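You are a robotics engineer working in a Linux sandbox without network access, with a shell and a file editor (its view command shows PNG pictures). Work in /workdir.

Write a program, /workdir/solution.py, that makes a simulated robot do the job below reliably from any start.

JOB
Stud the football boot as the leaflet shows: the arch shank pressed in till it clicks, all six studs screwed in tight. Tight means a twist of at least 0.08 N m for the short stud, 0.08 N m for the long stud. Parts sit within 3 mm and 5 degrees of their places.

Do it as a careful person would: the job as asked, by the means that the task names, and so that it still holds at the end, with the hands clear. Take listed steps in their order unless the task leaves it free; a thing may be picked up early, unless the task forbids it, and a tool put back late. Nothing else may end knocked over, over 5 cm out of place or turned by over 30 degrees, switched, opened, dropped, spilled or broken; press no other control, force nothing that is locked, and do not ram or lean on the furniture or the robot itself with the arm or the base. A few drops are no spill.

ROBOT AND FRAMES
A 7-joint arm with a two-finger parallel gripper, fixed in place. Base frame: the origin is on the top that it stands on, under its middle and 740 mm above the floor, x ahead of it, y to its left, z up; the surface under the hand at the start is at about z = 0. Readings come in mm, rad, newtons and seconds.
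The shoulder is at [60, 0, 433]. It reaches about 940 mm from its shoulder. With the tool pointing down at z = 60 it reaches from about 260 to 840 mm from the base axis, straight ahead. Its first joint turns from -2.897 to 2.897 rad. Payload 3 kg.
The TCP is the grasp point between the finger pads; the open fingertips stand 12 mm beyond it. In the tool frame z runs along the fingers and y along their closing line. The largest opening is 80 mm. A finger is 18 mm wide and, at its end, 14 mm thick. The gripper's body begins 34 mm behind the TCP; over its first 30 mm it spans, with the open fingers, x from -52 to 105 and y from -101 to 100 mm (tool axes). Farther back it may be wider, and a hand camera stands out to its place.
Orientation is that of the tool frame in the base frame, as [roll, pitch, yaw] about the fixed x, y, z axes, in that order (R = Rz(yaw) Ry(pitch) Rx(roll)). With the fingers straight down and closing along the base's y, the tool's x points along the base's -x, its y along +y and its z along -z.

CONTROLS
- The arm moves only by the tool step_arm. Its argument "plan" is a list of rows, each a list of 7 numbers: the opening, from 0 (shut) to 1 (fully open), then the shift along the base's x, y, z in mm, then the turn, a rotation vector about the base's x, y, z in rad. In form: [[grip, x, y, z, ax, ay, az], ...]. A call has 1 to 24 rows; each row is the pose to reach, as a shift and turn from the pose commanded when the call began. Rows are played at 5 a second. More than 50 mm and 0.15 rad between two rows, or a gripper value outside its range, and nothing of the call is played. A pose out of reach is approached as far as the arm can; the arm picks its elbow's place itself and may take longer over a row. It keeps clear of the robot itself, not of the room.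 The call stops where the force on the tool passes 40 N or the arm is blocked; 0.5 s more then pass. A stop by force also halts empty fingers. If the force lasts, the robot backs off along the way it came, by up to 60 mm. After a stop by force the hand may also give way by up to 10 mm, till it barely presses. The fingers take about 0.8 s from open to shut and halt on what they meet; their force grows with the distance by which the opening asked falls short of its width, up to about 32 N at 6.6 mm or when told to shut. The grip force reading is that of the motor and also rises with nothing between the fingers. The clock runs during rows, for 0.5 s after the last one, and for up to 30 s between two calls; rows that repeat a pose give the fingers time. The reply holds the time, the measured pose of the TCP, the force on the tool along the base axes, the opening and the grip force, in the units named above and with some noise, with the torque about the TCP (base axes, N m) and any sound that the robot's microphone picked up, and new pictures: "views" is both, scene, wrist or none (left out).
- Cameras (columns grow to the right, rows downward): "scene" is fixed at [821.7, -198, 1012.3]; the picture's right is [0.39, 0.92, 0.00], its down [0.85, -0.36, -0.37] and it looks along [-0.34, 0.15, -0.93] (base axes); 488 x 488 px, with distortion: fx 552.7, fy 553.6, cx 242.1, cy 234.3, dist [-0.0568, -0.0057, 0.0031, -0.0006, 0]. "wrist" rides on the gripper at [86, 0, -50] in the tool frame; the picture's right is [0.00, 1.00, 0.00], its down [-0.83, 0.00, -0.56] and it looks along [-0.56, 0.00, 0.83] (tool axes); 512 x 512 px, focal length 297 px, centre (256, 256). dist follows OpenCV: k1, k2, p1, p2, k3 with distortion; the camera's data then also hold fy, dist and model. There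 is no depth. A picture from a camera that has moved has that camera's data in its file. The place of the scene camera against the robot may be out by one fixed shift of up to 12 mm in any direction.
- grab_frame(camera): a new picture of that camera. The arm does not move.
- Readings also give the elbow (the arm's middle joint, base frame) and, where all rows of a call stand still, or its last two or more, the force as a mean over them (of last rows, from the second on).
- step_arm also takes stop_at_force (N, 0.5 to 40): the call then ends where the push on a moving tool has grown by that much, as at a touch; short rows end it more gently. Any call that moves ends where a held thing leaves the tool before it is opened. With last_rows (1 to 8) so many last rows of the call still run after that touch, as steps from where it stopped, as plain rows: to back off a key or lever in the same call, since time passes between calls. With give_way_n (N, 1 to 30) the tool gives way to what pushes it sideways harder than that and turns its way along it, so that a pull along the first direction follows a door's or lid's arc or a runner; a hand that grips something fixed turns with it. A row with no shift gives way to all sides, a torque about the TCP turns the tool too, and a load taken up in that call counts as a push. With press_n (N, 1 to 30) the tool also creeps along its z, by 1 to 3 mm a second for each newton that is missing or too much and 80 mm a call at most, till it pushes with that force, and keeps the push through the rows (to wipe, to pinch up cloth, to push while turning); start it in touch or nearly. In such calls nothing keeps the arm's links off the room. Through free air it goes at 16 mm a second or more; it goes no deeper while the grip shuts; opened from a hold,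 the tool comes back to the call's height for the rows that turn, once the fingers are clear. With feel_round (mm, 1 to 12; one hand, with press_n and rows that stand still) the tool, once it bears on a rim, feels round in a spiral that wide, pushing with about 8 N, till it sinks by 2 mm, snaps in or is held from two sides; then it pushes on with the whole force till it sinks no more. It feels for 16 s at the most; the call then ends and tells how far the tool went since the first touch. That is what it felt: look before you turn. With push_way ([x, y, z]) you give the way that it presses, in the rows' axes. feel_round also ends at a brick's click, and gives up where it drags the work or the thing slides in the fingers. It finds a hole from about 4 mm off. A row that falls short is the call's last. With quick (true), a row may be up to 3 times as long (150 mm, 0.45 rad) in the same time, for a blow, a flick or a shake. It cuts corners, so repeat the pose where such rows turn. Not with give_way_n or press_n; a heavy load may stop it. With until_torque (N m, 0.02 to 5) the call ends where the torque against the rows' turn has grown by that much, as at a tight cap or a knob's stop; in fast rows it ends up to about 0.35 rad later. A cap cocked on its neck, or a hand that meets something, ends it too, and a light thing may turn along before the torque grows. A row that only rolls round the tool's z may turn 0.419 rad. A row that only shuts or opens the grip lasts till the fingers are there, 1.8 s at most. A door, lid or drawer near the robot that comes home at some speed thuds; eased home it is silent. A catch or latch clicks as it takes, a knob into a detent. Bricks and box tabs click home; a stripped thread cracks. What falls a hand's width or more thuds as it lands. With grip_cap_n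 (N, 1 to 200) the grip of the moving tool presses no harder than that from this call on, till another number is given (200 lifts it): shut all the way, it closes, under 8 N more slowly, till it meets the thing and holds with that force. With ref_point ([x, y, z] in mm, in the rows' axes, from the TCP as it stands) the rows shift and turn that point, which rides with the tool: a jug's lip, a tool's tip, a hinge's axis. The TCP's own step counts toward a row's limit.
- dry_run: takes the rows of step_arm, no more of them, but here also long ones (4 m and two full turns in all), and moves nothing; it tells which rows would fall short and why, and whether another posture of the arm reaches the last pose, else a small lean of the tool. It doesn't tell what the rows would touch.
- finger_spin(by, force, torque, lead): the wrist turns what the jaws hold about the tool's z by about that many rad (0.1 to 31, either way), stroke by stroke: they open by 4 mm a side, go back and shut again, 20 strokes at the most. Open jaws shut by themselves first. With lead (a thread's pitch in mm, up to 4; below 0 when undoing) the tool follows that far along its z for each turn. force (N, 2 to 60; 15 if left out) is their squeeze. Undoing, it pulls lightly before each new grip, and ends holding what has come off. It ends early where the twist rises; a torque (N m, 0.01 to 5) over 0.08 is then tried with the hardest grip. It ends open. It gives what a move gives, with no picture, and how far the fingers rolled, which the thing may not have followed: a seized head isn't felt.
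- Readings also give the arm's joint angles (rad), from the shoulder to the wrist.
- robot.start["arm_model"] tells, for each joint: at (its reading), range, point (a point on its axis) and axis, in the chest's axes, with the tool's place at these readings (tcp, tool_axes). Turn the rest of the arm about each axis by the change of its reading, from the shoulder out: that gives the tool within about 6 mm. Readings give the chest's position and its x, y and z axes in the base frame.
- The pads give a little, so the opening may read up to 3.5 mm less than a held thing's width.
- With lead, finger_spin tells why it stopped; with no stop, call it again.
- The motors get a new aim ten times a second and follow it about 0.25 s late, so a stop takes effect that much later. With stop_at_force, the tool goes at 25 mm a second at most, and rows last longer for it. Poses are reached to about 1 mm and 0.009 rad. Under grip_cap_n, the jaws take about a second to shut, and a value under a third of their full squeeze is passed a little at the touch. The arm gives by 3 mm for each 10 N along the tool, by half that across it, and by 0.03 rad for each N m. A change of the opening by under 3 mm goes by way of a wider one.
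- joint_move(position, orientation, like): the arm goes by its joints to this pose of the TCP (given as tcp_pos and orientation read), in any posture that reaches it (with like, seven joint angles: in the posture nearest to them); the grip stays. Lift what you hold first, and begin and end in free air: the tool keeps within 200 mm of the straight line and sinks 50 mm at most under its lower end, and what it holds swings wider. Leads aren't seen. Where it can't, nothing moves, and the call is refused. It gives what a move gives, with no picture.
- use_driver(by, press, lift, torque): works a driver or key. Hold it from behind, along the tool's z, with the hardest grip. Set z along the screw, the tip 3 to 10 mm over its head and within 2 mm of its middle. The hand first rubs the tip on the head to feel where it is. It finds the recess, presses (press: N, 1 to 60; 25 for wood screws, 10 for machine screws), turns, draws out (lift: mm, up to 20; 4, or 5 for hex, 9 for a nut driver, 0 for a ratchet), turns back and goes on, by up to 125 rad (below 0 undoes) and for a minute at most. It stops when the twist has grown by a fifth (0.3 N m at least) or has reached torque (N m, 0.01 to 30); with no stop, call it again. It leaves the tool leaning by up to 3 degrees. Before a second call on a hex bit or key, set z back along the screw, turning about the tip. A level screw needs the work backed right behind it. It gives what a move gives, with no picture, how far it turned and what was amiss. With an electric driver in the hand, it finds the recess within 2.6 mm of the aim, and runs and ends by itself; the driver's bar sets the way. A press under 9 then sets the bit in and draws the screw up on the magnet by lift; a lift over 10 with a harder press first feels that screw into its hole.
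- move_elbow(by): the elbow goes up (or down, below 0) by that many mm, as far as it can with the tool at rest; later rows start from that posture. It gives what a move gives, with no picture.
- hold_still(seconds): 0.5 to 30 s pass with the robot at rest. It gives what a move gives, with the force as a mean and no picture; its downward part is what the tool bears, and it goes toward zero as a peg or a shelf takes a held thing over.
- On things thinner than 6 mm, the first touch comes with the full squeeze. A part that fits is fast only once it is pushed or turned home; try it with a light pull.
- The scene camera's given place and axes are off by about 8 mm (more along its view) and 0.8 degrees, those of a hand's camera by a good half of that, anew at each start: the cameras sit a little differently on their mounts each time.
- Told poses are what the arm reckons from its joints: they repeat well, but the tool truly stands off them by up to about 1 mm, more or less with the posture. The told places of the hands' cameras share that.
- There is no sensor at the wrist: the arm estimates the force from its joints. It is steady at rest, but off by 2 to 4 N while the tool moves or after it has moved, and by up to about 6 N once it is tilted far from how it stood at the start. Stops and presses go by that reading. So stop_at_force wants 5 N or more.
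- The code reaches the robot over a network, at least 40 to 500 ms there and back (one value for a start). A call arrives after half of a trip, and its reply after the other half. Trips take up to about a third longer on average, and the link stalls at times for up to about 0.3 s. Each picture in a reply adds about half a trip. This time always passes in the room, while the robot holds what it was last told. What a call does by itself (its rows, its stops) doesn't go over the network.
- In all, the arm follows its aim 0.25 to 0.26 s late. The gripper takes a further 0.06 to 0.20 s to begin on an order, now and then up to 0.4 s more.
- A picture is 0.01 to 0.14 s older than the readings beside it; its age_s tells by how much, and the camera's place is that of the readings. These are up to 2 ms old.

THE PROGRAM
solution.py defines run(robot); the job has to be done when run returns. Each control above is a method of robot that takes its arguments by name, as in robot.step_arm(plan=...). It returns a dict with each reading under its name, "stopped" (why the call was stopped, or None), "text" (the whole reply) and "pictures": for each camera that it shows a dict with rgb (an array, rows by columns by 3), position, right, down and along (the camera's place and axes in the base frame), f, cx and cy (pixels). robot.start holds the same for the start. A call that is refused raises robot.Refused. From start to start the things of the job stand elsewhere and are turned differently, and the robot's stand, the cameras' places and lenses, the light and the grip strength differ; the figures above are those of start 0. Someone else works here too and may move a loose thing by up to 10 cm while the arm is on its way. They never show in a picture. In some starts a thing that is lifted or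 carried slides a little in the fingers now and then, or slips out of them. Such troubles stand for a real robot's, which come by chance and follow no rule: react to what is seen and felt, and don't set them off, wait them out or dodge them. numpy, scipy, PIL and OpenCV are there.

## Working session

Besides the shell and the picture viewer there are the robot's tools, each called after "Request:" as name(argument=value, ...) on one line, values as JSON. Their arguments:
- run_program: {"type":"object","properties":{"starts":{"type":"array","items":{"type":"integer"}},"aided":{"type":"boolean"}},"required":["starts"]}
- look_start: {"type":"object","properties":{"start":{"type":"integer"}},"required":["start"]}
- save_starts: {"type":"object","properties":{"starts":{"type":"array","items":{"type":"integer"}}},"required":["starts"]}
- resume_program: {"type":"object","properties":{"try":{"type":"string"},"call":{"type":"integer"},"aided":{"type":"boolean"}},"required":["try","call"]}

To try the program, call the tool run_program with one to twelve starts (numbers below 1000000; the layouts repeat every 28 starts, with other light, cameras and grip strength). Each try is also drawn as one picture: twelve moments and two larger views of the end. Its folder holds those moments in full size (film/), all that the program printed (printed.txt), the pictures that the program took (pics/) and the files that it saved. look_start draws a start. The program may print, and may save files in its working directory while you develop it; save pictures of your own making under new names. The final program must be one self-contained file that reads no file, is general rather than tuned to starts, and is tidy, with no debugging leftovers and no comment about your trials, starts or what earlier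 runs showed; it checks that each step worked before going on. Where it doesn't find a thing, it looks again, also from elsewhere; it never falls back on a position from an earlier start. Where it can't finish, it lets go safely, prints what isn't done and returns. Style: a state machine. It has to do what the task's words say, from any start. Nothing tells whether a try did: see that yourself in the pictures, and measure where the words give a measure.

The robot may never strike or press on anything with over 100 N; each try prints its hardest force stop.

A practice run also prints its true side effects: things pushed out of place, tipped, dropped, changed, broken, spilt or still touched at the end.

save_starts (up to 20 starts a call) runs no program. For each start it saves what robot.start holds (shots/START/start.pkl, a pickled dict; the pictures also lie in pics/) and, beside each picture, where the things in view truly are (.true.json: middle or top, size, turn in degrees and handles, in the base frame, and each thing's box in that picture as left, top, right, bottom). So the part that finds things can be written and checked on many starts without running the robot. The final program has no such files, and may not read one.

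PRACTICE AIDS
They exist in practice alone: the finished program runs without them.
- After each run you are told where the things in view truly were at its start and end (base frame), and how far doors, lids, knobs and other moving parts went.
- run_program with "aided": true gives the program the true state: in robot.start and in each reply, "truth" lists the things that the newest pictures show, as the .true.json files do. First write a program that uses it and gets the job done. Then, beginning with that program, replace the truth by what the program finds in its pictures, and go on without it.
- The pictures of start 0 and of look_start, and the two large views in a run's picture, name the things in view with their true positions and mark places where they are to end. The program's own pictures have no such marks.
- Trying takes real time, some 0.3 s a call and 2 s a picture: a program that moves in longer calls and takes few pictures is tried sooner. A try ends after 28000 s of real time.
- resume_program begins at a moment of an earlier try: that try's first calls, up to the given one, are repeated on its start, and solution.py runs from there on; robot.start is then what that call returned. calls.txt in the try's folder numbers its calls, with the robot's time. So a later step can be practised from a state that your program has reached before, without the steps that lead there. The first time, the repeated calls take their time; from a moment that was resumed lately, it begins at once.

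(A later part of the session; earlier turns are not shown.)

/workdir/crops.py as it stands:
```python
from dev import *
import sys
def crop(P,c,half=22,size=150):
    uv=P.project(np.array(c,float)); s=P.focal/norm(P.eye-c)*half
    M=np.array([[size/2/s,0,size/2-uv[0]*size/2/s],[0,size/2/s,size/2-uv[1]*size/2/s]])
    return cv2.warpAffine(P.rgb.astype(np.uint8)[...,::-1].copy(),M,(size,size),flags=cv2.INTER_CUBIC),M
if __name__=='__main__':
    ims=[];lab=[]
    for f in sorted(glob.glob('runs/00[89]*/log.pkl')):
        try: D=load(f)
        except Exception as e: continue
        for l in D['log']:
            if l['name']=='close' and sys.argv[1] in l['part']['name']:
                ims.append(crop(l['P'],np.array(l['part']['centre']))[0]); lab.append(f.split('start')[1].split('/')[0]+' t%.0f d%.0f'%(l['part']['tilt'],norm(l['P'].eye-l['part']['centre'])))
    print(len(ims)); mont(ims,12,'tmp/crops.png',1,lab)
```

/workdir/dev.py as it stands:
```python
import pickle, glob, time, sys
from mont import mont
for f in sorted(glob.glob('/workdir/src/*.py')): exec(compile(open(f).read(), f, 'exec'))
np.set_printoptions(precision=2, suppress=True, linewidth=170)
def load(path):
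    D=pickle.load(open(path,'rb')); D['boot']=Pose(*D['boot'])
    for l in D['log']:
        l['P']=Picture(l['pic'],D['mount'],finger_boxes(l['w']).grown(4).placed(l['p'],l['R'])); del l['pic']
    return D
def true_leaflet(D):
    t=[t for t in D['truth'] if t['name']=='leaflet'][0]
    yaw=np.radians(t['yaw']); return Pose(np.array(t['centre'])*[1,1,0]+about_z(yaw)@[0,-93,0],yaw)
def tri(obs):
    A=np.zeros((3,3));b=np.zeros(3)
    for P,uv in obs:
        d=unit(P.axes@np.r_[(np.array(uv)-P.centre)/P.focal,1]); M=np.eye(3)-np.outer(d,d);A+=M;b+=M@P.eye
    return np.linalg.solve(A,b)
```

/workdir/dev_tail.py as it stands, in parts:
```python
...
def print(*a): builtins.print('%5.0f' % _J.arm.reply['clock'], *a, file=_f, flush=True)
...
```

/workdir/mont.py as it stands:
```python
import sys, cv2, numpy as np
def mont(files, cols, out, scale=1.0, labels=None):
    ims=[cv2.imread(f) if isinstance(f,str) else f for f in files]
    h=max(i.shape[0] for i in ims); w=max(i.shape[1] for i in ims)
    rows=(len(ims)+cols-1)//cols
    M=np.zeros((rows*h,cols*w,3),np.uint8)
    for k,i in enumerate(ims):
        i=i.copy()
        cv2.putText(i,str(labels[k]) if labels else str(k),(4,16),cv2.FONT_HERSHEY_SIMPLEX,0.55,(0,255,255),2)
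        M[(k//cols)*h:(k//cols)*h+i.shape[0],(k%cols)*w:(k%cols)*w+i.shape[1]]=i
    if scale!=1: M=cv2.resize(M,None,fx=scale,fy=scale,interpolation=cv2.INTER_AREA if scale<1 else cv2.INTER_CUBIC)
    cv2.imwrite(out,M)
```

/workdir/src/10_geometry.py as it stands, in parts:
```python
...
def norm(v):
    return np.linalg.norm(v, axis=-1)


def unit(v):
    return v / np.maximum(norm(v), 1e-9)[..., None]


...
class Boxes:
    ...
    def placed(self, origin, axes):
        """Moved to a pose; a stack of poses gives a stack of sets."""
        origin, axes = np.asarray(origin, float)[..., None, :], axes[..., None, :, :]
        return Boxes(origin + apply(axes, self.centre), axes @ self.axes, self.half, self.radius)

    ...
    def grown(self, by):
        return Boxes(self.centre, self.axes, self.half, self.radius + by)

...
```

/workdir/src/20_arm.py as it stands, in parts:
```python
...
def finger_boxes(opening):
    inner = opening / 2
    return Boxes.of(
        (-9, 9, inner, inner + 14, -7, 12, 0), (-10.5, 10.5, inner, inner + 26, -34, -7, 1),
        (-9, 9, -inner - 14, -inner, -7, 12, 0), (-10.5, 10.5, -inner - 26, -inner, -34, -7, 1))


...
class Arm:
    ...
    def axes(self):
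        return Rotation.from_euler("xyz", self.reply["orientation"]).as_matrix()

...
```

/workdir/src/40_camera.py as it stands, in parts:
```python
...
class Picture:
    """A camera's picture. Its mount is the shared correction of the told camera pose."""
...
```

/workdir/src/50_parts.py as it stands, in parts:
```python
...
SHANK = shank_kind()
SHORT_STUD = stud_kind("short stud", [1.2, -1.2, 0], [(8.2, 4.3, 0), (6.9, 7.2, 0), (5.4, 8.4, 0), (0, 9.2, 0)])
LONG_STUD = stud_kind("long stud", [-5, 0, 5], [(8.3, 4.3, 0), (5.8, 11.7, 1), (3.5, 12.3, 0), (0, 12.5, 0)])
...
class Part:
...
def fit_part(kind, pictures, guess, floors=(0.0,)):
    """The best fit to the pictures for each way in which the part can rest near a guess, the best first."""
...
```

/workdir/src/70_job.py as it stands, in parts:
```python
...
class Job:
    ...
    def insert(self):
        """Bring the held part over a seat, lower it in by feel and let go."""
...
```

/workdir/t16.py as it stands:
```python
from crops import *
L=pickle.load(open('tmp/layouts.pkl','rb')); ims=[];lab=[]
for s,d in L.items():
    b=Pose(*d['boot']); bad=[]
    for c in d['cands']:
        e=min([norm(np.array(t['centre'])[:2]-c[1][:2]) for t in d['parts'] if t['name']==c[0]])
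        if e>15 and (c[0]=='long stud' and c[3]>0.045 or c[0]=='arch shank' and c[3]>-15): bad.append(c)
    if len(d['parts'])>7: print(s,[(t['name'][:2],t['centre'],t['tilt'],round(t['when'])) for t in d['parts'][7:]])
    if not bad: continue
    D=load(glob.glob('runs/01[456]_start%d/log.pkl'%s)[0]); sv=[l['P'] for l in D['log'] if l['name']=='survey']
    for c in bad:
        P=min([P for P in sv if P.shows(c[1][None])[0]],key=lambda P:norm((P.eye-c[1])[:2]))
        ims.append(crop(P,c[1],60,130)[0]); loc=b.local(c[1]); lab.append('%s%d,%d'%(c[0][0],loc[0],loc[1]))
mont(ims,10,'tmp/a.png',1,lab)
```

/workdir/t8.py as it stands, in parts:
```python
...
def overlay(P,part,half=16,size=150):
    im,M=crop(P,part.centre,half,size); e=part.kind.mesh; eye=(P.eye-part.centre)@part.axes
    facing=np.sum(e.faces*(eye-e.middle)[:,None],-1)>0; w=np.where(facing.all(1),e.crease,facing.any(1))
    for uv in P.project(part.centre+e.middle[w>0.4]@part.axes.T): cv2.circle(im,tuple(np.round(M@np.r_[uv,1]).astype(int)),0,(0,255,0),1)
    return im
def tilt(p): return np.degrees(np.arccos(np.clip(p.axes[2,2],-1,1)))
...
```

View /workdir/tmp/a.png

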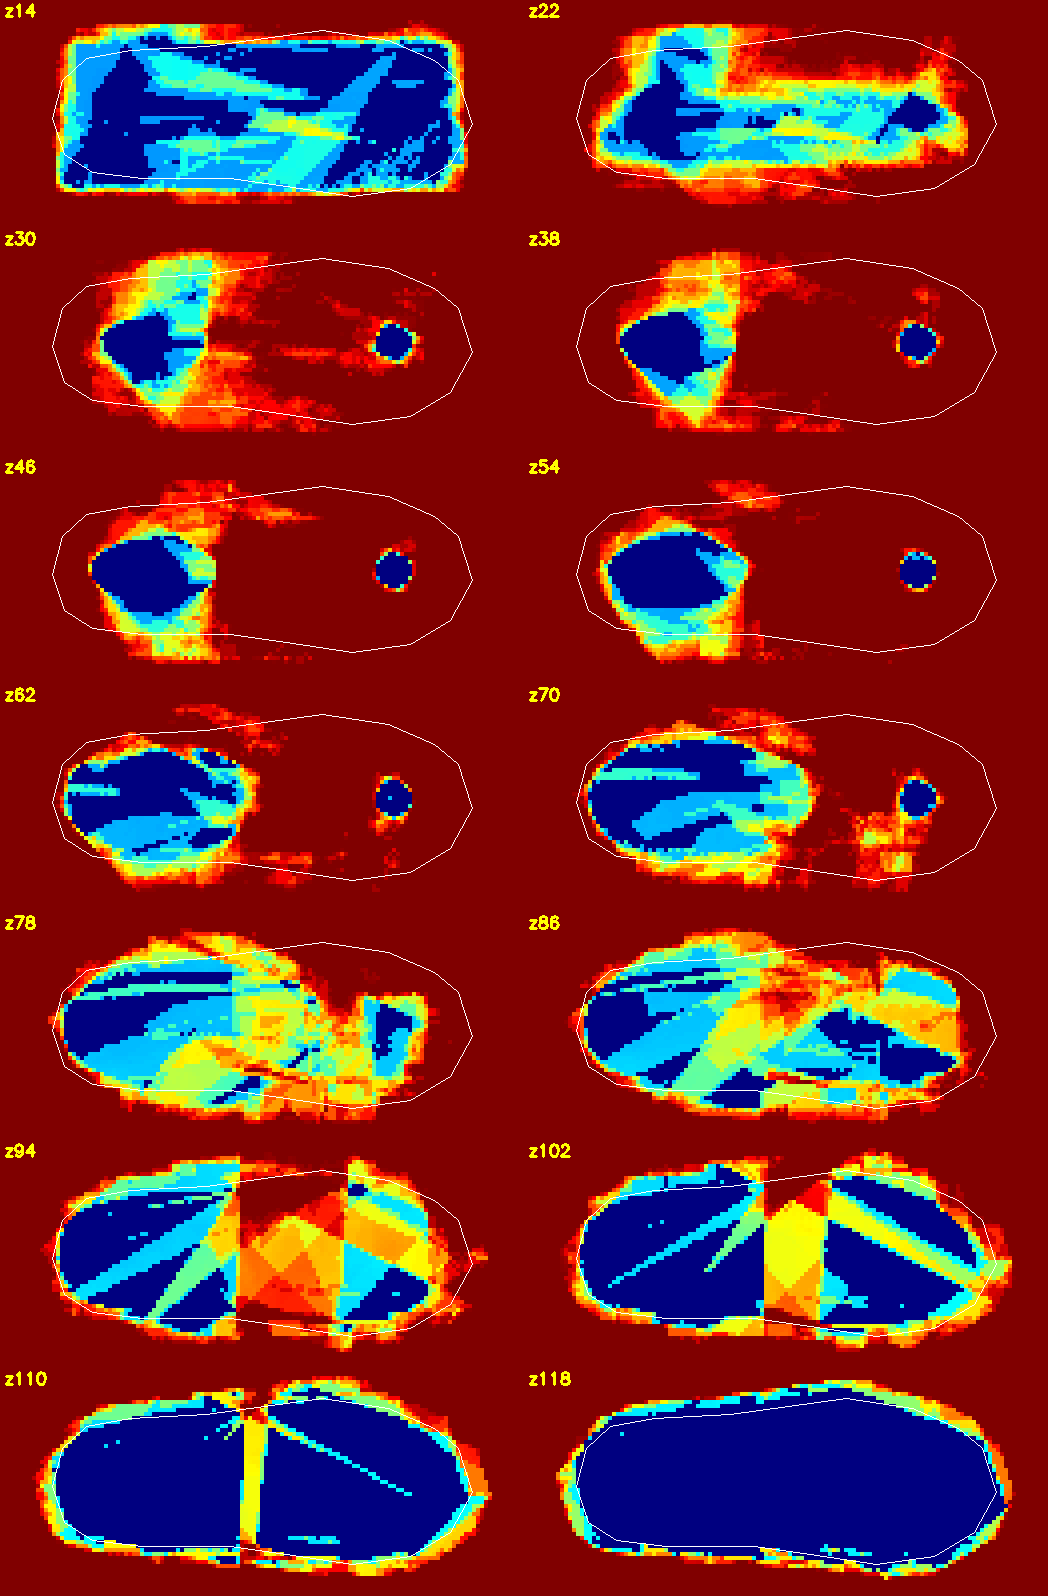

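```bash
cd /workdir && sed -i 's/P=min(\[P for P in sv if P.shows(c\[1\]\[None\])\[0\]\],/P=min([P for P in sv if P.shows(c[1][None])[0]] or sv,/' t16.py && python3 t16.py
```

```text
116 [('lo', [437.0, 85.0, 12.0], 127, 88), ('lo', [441.0, 98.0, 10.0], 113, 95)]
120 [('lo', [406.0, -198.0, 11.0], 180, 99)]
122 [('sh', [54.0, -501.0, 12.0], 139, 182), ('sh', [81.0, -473.0, 10.0], 180, 188)]
123 [('lo', [423.0, 194.0, 10.0], 41, 60)]
130 [('sh', [659.0, 121.0, 10.0], 107, 133)]
134 [('lo', [144.0, 475.0, 11.0], 180, 85)]
136 [('sh', [621.0, 327.0, 10.0], 180, 200)]
138 [('lo', [221.0, -68.0, 10.0], 113, 62)]
139 [('lo', [293.0, 350.0, 12.0], 170, 61), ('lo', [291.0, 350.0, 11.0], 180, 66)]
```

View /workdir/tmp/a.png

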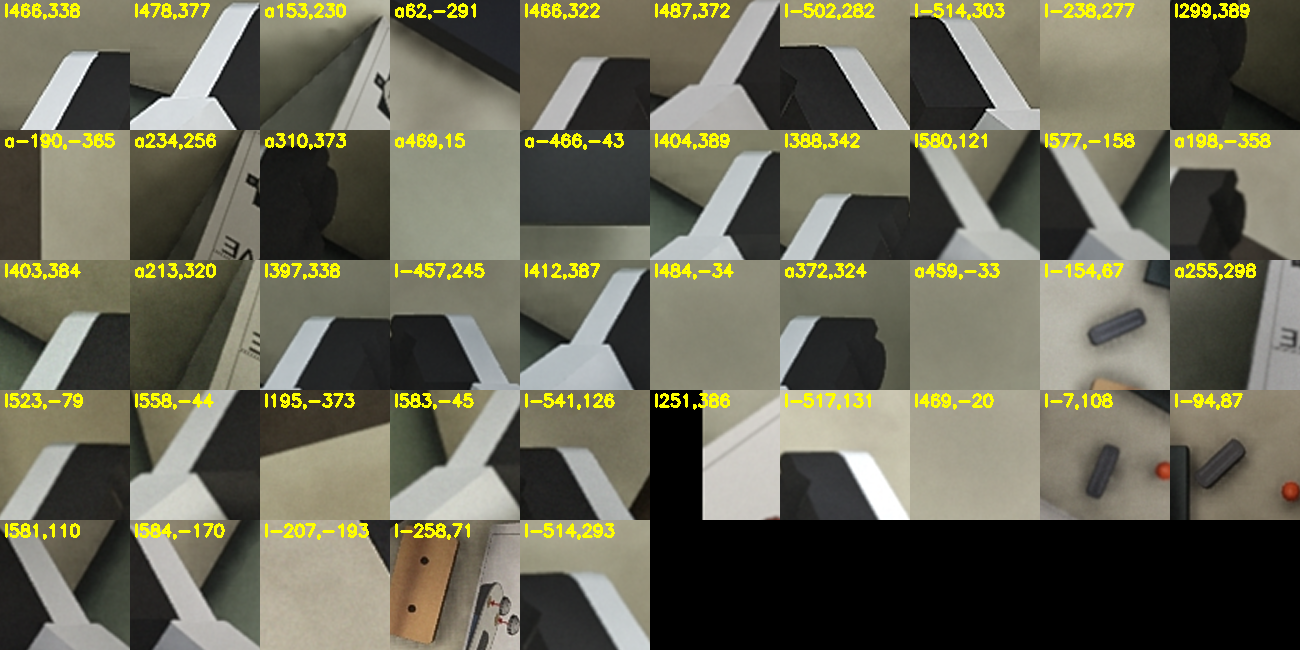

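```bash
cd /workdir && cat > t17.py <<'E'
# cache close-up groups (cropped) for fit evaluation
from dev import *
import os
KIND={'arch shank':SHANK,'short stud':SHORT_STUD,'long stud':LONG_STUD}
os.makedirs('tmp/groups',exist_ok=True)
for f in sorted(glob.glob(sys.argv[1]+'/log.pkl')):
    name='tmp/groups/'+f.split('/')[1]+'.pkl'
    if os.path.exists(name): continue
    D=pickle.load(open(f,'rb')); G=[]; last=None
    for l in D['log']:
        if l['name']=='close' and l['truth'] is not None:
            key=tuple(l['guess'][1])
            if key!=last: G.append([])
            G[-1].append(l); last=key
        elif l['name']!='close': last=None
    out=[]
    for g in G:
        kind,c,_=g[0]['guess']
        ts=[min([t for t in l['truth'] if t['name']==kind],key=lambda t:norm((t['centre']-c)[:2]),default=None) for l in g]
        ts=[t if t and norm((t['centre']-c)[:2])<16 else None for t in ts]
        if any(ts) and (not all(ts) or max(norm(np.array(t['centre'])-ts[0]['centre']) for t in ts)>1.5): continue
        out.append(dict(run=f.split('/')[1],kind=kind,guess=c,truth=ts[0],mount=D['mount'],boot=D['boot'],pics=[(l['pic'],l['w'],l['p'],l['R']) for l in g]))
    pickle.dump(out,open(name,'wb'))
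E
python3 t17.py 'runs/01[456]_*'; python3 t17.py 'runs/010_*'
cat > t18.py <<'E'
from crops import *
from t8 import overlay,tilt,KIND
def groups(kind,pat='*'):
    for f in sorted(glob.glob('tmp/groups/%s.pkl'%pat)):
        for g in pickle.load(open(f,'rb')):
            if kind in g['kind']:
                g['P']=[Picture(p,g['mount'],finger_boxes(w).grown(4).placed(o,R)) for p,w,o,R in g.pop('pics')]
                g['k']=KIND[g['kind']]; g['floors']=(0,7) if g['truth'] and g['truth']['centre'][2]>14 else (0,)
                yield g
def middle(p): return p.centre+p.axes[:,2]*{SHANK:0,SHORT_STUD:-0.6,LONG_STUD:1.0}[p.kind]
if __name__=='__main__':
  ims=[];lab=[];S=[];E=[]
  for g in groups(sys.argv[1]):
    t=g['truth']; Ps=g['P'][:int(sys.argv[2])]
    if len(Ps)<2: continue
    F=fit_part(g['k'],Ps,g['guess'],g['floors']); p=F[0]; txt=' '.join('%.0f:%.0f'%(tilt(p),p.fit) for p in F)
    if not t: S.append(round(p.fit)); continue
    e=middle(p)-t['centre']; ok=abs(tilt(p)-t['tilt'])<10 and norm(e)<2.5
    if ok: E.append([*e,p.fit,p.fit-F[1].fit])
    if not ok or t['tilt']>5:
        print(g['run'],'t',t['tilt'],'OK ' if ok else 'BAD',e.round(1),txt)
        for P in Ps: ims.append(overlay(P,p,32 if g['k'] is SHANK else 16,130)); lab.append('%s t%d'%(g['run'][-3:],t['tilt']))
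  E=np.array(E); print(len(E),'ok; err sd',E[:,:3].std(0),'max',np.abs(E[:,:3]).max(0),'fit',np.percentile(E[:,3],[0,5,50]),'margin',np.percentile(E[:,4],[0,5,20,50])); print('absent',sorted(S)[::-1][:8])
  if ims: mont(ims,9,'tmp/%s.png'%sys.argv[1],1,lab)
E
(python3 t18.py short 3 > tmp/o1.txt 2>&1 &  python3 t18.py long 3 > tmp/o2.txt 2>&1; python3 t18.py shank 3 > tmp/o3.txt 2>&1; wait); cat tmp/o[123].txt
```

```text
010_start27 t 0 BAD [ 0.2 -0.3 -1.2] 45:123 0:117 90:110 113:100 180:84
010_start27 t 0 BAD [-0.6  0.3 -1.2] 45:125 0:117 90:109 113:105 180:84
10 ok; err sd [1.07 0.27 0.  ] max [2.   0.83 0.2 ] fit [114.12 118.61 136.88] margin [ 8.12  8.89 11.12 18.07]
absent []
Traceback (most recent call last):
  File "/workdir/t18.py", line 23, in <module>
    E=np.array(E); print(len(E),'ok; err sd',E[:,:3].std(0),'max',np.abs(E[:,:3]).max(0),'fit',np.percentile(E[:,3],[0,5,50]),'margin',np.percentile(E[:,4],[0,5,20,50])); print('absent',sorted(S)[::-1][:8])
                                             ~^^^^^^
IndexError: too many indices for array: array is 1-dimensional, but 2 were indexed
3 ok; err sd [0.64 0.23 0.  ] max [1.27 0.68 0.  ] fit [477.02 477.45 481.28] margin [173.71 174.56 177.11 182.2 ]
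absent [25, -80, -137, -225]
```

```bash
cd /workdir && python3 -c "
import pickle;D=pickle.load(open('runs/014_start112/log.pkl','rb'));print({l['name'] for l in D['log']})"; sed -i "s/if l\['name'\]=='close' and/if l['name'] in ('close','look','look_closely') and/; s/elif l\['name'\]!='close': last=None/else: last=None/" t17.py; rm tmp/groups/01[456]*; python3 t17.py 'runs/01[456]_*'
export OMP_NUM_THREADS=1 OPENBLAS_NUM_THREADS=1; time (python3 t18.py short 3 > tmp/o1.txt 2>&1 &  python3 t18.py long 3 > tmp/o2.txt 2>&1; python3 t18.py shank 3 > tmp/o3.txt 2>&1; wait); cat tmp/o[123].txt
```

```text
{'survey', 'look_closely', 'calib', 'find'}
010_start27 t 0 BAD [ 0.2 -0.3 -1.2] 45:123 0:117 90:110 113:100 180:84
010_start27 t 0 BAD [-0.6  0.3 -1.2] 45:125 0:117 90:109 113:105 180:84
014_start113 t 0 BAD [ 0.2  0.6 -1.2] 45:123 0:121 113:106 90:98 180:71
014_start113 t 180 OK  [ 0.3  0.6 -0.3] 180:103 45:69 90:59 113:50 0:43
014_start114 t 0 BAD [ 0.2  0.2 -1.2] 45:125 0:122 90:98 113:98 180:74
014_start114 t 90 OK  [ 0.3  0.4 -0.2] 90:173 45:128 113:119 0:63 180:51
014_start115 t 0 BAD [-0.4 -1.6 -0.1] 113:127 45:123 0:112 90:109 180:92
014_start118 t 0 BAD [-1.  -0.7 -1.2] 45:131 0:125 113:123 90:109 180:88
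014_start118 t 0 BAD [-0.4 -1.4 -1.2] 45:137 0:114 90:112 113:101 180:87
014_start119 t 0 BAD [ 1.   0.4 -1.2] 45:131 0:122 90:107 113:99 180:85
014_start120 t 0 BAD [-0.1  1.5 -1.2] 45:132 0:124 90:113 113:96 180:86
014_start123 t 0 BAD [-0.7 -0.4 -1.2] 45:123 0:108 90:105 113:99 180:76
015_start126 t 0 BAD [-0.4  1.4 -1.2] 45:123 0:118 113:103 90:95 180:73
015_start126 t 180 OK  [-0.5  0.1 -0.3] 180:104 45:64 113:63 90:63 0:35
015_start127 t 0 BAD [-1.  -0.7 -0.1] 113:115 45:103 0:96 90:95 180:54
015_start127 t 0 BAD [-1.  -0.1 -1.2] 90:144 0:143 45:133 113:119 180:97
015_start127 t 0 BAD [ 0.5 -0.2 -1.2] 45:140 113:128 0:119 90:108 180:101
015_start128 t 90 OK  [ 1.  -1.6 -0.2] 90:105 45:90 0:73 113:73 180:27
015_start130 t 0 BAD [-0.6  0.4 -1.2] 45:116 0:116 113:97 90:94 180:68
015_start130 t 180 OK  [-0.8 -0.5 -0.3] 180:123 90:98 45:89 113:79 0:62
016_start132 t 0 BAD [-1.  -0.6 -1.2] 45:118 0:115 90:100 113:99 180:65
016_start132 t 0 BAD [-1.   0.2 -1.2] 45:132 0:115 90:112 113:106 180:81
016_start136 t 0 BAD [ 0.3 -0.1 -1.2] 45:111 0:100 113:100 90:86 180:50
016_start138 t 0 BAD [-0.7 -2.1 -1.2] 45:120 0:107 113:103 90:96 180:67
016_start139 t 0 BAD [-0.  -0.1 -1.2] 45:125 0:112 90:105 113:98 180:86
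101 ok; err sd [0.69 0.7  0.02] max [2.   1.95 0.33] fit [102.63 106.24 133.38] margin [ 0.42  6.54 14.6  25.98]
absent [-78, -79, -80]
015_start125 t 90 OK  [ 0.1  0.3 -0.2] 90:132 113:78 0:45 45:43 180:32
015_start126 t 113 OK  [-0.3  1.3  0.4] 113:82 90:51 45:45 0:14 180:0
015_start130 t 0 BAD [ -1.4 -17.1  -2.2] 90:64 113:62 0:62 45:53 180:48
016_start135 t 180 OK  [0.8 0.8 0.5] 180:160 0:89 45:88 90:78 113:71
016_start136 t 90 OK  [ 0.5 -0.7 -0.2] 90:134 113:73 45:56 0:51 180:46
49 ok; err sd [0.66 0.76 0.12] max [1.89 2.17 0.47] fit [59.54 61.99 86.15] margin [ 3.36  9.45 18.34 37.87]
absent [96, 93, 91, 80, 72, 70, 64, 60]
31 ok; err sd [0.61 0.74 0.  ] max [1.44 1.82 0.  ] fit [365.84 391.18 456.98] margin [ 71.15 113.17 144.71 165.22]
absent [25, -80, -137, -225]
real	2m47.091s
user	4m29.965s
sys	0m3.001s
```

```bash
cd /workdir && cat > tmp/v1.py <<'E'
import sys; sys.path.insert(0,'/workdir')
from t18 import *
ims=[];lab=[]
for g in groups('short','01[56]*'):
    t=g['truth']
    if t and (t['tilt'] or g['run'][-3:] in ('127','132')):
        for P in g['P']: ims.append(crop(P,np.array(t['centre']),17,150)[0]); lab.append('%s t%d %d'%(g['run'][-3:],t['tilt'],np.degrees(np.arccos(unit(P.eye-t['centre'])[2]))))
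mont(ims,8,'tmp/a.png',1,lab)
E
python3 tmp/v1.py
```

```text
(no output)
```

View /workdir/tmp/a.png

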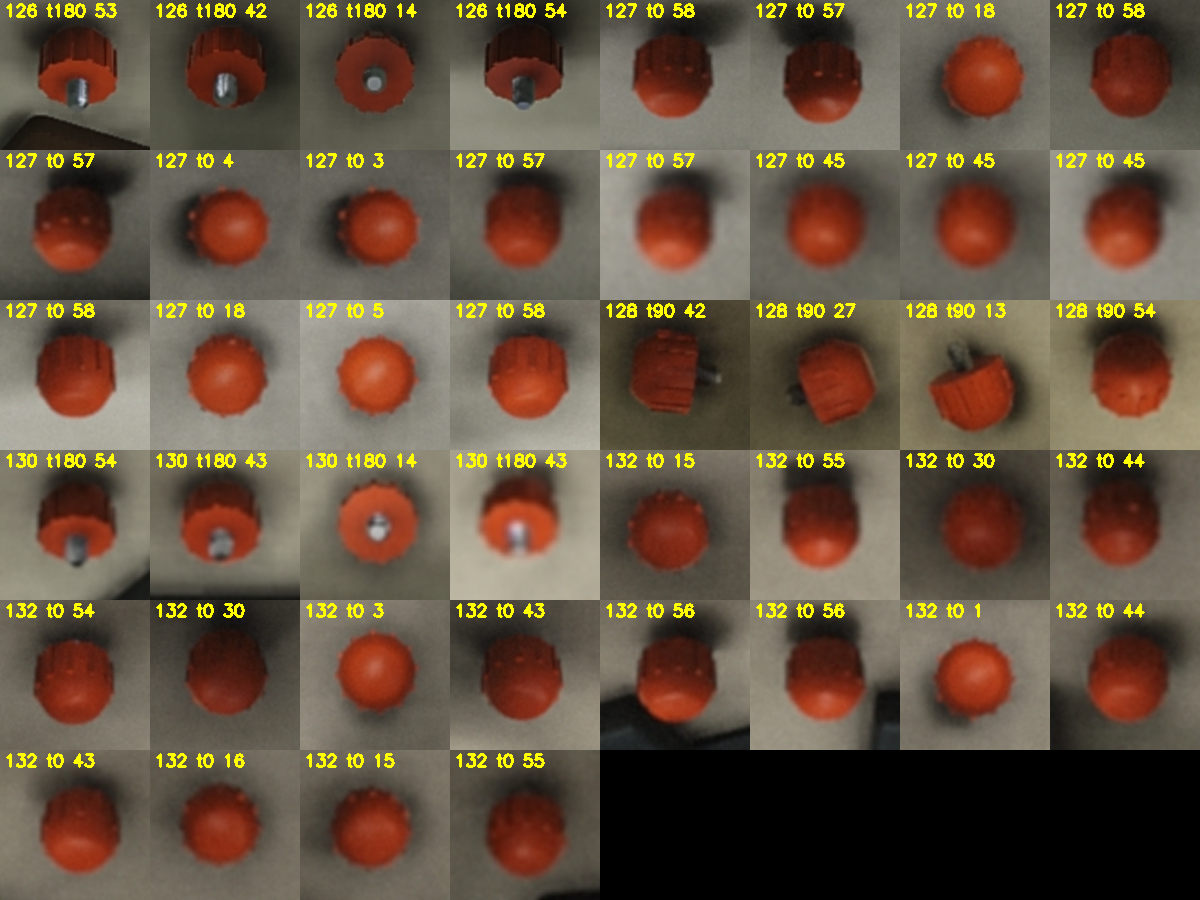

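```bash
cd /workdir && cat > tmp/v2.py <<'E'
import sys; sys.path.insert(0,'/workdir')
from t18 import *
ims=[];lab=[]
for f in sorted(glob.glob('runs/010*/log.pkl')):
    D=load(f)
    for l in D['log']:
        if l['name']=='hold':
            k,c,a=l['hold']; p=Part(KIND[k],l['p']+l['R']@c,l['R']@a)
            ims.append(crop(l['P'],p.centre,30,300)[0]); lab.append(f[9:17])
mont(ims,4,'tmp/a.png',1,lab)
E
python3 tmp/v2.py
```

```text
(no output)
```

View /workdir/tmp/a.png

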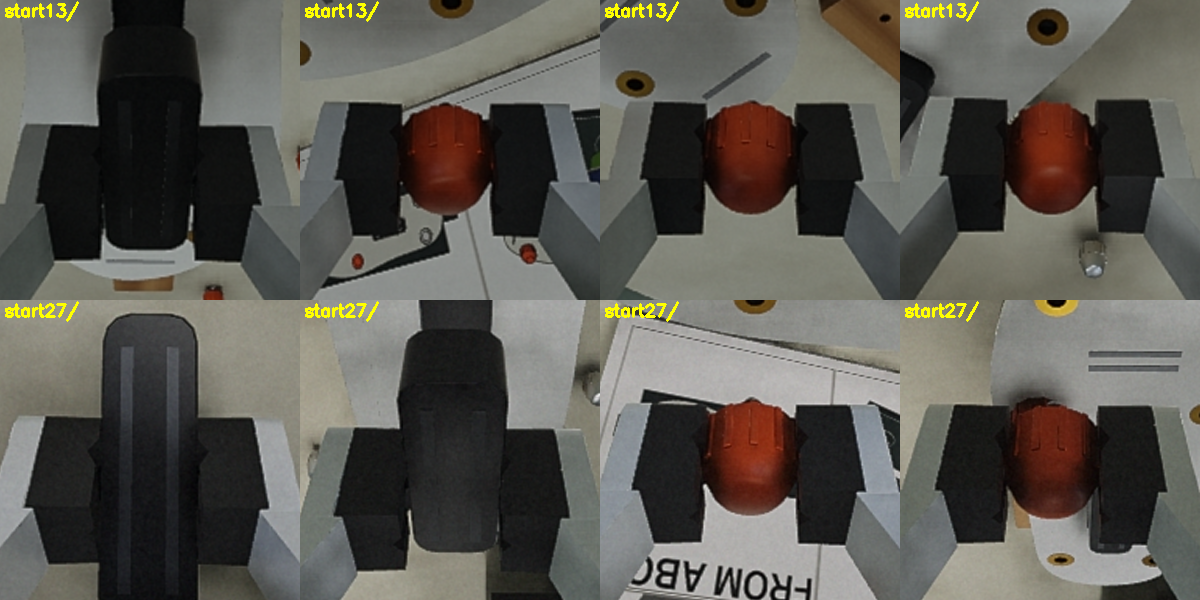

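```bash
cd /workdir && awk '$2>305 && $2<316' runs/010_start27/calls.txt; cat > solution.py <<'E'
import numpy as np
np.set_printoptions(precision=2,suppress=True)
def run(robot):
    R=[robot.start]
    def P(): return np.array(R[0]['tcp_pos'])
    def go(p,step=3,rest=1,**k):
        d=np.array(p)-P(); n=int(np.clip(np.ceil(np.linalg.norm(d)/step),1,24-rest))
        R[0]=robot.step_arm(plan=[[0,*(d*min((i+1)/n,1)),0,0,0] for i in range(n+rest)],**k); return R[0]
    def stud():
        o=robot.grab_frame(camera='wrist'); T=[t for t in o['truth'] if t['name']=='short stud']; t=min(T,key=lambda t:np.linalg.norm(t['centre']-P())); return np.array(t['centre'])-P(),t['tilt']
    c=np.array([515.8,262.0]); top=148.0
    print(P(),stud())
    for dx,dy in [(0,-7),(0,-4.5),(0,-3),(0,-2.4),(0,-1.8),(0,-1.2),(0,-.6),(0,0),(0,.6),(0,1.2),(0,1.8),(0,2.4),(0,3),(-2.4,0),(-1.8,0),(-1.2,0),(1.2,0),(1.8,0),(2.4,0),(0,-7)]:
        p=np.r_[c+[dx,dy],top]; go(p,rest=2); go(p,rest=2); a=P(); f0=np.array(R[0]['contact_force']); t0=R[0]['clock']
        o=go(p-[0,0,10],step=1,rest=0,stop_at_force=7)
        print(dx,dy,'from',a[:2]-c,'to',P()[:2]-c,'z %.1f'%P()[2],np.array(o['contact_force'])-f0,bool(o['stopped']),'%.1fs'%(o['clock']-t0),o['gripper_width'],*(stud() if dy in(0,-7) else ''))
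        go(np.r_[P()[:2],top])
E
```

```text
168 307.2 s joint_move
169 308.9 s joint_move
170 309.1 s grab_frame
171 311.0 s step_arm
172 313.4 s step_arm
173 314.5 s step_arm
```

Request:
resume_program(try="010_start27", call=171, aided=true)

```text
start 27: the program ran to its end; ended at 441 s after 90 calls; force stops 0; side effects: boot front0 is still touched; picture: runs/017_start27/film.png
truly, at the start (base frame, mm): arch shank middle [525.0, 125.0, 6.0], turned 43.0 degrees; short stud middle [593.0, 356.0, 10.0], turned 131.0 degrees; short stud middle [538.0, 331.0, 10.0], turned -124.0 degrees; short stud middle [717.0, 311.0, 10.0], turned -161.0 degrees; long stud middle [305.0, 151.0, 11.0], turned 8.0 degrees; long stud middle [221.0, 343.0, 11.0], turned -51.0 degrees; short oak holder middle [240.0, 275.0, 7.0], turned 0.0 degrees
truly, at the end (base frame, mm): arch shank middle [463.0, 236.0, 130.0], turned 180.0 degrees; short stud middle [517.0, 252.0, 140.0], turned 119.0 degrees; short stud middle [538.0, 331.0, 10.0], turned -124.0 degrees; short stud middle [717.0, 311.0, 10.0], turned -161.0 degrees; long stud middle [305.0, 151.0, 11.0], turned 8.0 degrees; long oak holder middle [760.0, 235.0, 7.0], turned 0.0 degrees; leaflet middle [363.0, 501.0, 133.0], turned -2.0 degrees; short oak holder middle [240.0, 275.0, 7.0], turned 0.0 degrees
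[515.9 261.6 148.3] (array([ 0.1, -0.6, -7.3]), 0)
0 -7 from [-0.2 -7.1] to [ 0.2 -6.9] z 144.9 [-0.2 -0.2  1.5] True 2.3s 16.5 [ 0.  -0.1 -6.9] 0
0 -4.5 from [-0.2 -4.2] to [ 0.2 -3.9] z 144.8 [0.5 0.5 0.6] True 2.4s 16.5
0 -3 from [ 0.4 -3. ] to [ 0.2 -3.5] z 144.8 [ 0.6 -1.1  1.2] True 2.1s 16.5
0 -2.4 from [ 0.7 -2.5] to [ 0.5 -2.7] z 144.9 [-0.3 -0.8  0. ] True 2.3s 16.5
0 -1.8 from [ 0.1 -1.4] to [ 0.5 -1.2] z 143.6 [-0.1 -0.5  0. ] True 2.0s 16.5
0 -1.2 from [-0.7 -1.1] to [ 0.1 -0.9] z 143.6 [ 0.5 -2.   1.2] True 2.5s 16.5
0 -0.6 from [ 0.1 -0.7] to [ 0.3 -0.5] z 143.9 [0.6 1.3 0.6] True 2.0s 16.5
0 0 from [-0.2  0.6] to [0.1 0.1] z 143.9 [-0.2 -0.6  0.9] True 2.2s 16.5 [ 0.1 -0.1 -7.9] 0
0 0.6 from [0.1 0.3] to [-0.2  1.1] z 144.0 [-1.  -1.7  1.2] True 2.4s 16.5
0 1.2 from [0.  1.3] to [0.1 1.1] z 143.9 [-0.5  0.2  0.8] True 2.5s 16.5
0 1.8 from [0.3 1.6] to [-0.3  1.4] z 144.0 [ 0.4 -0.1  0. ] True 2.5s 16.5
0 2.4 from [-0.8  2.7] to [-0.2  2.2] z 143.9 [-0.6 -0.1 -0.6] True 2.4s 16.5
0 3 from [0.  3.2] to [-0.2  2.7] z 143.9 [0.1 0.  0.4] True 2.4s 16.5
-2.4 0 from [-2.3 -0.6] to [-2.2 -0.6] z 145.3 [-1.  0.  1.] True 2.3s 16.5 [ 0.4 -2.4 -7.3] 0
-1.8 0 from [-1.5 -0.1] to [-1.9  0.3] z 145.6 [-0.4 -0.3  1.4] True 2.2s 16.5 [ 1.1 -2.3 -7.6] 0
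-1.2 0 from [-0.9 -0.1] to [-0.9 -0.1] z 145.5 [ 0.2 -1.   1.2] True 2.1s 16.5 [ 1.1 -2.9 -7.5] 0
1.2 0 from [ 1.2 -0.2] to [ 1.4 -0.1] z 145.5 [0.3 0.9 1.6] True 2.3s 16.5 [ 0.8 -2.9 -7.5] 0
1.8 0 from [2.5 0.1] to [3.  0.4] z 145.5 [ 0.2 -0.8  1. ] True 2.2s 16.5 [ 0.2 -2.4 -7.5] 0
2.4 0 from [ 1.4 -0.3] to [ 2.8 -0.3] z 145.2 [-0.1  0.1  0.5] True 2.2s 16.5 [ 0.4 -2.7 -7.2] 0
0 -7 from [ 0.2 -7.3] to [ 0.6 -7.1] z 145.3 [-0.1 -0.2  2.1] True 2.0s 16.5 [ 0.6 -2.9 -7.3] 0
```

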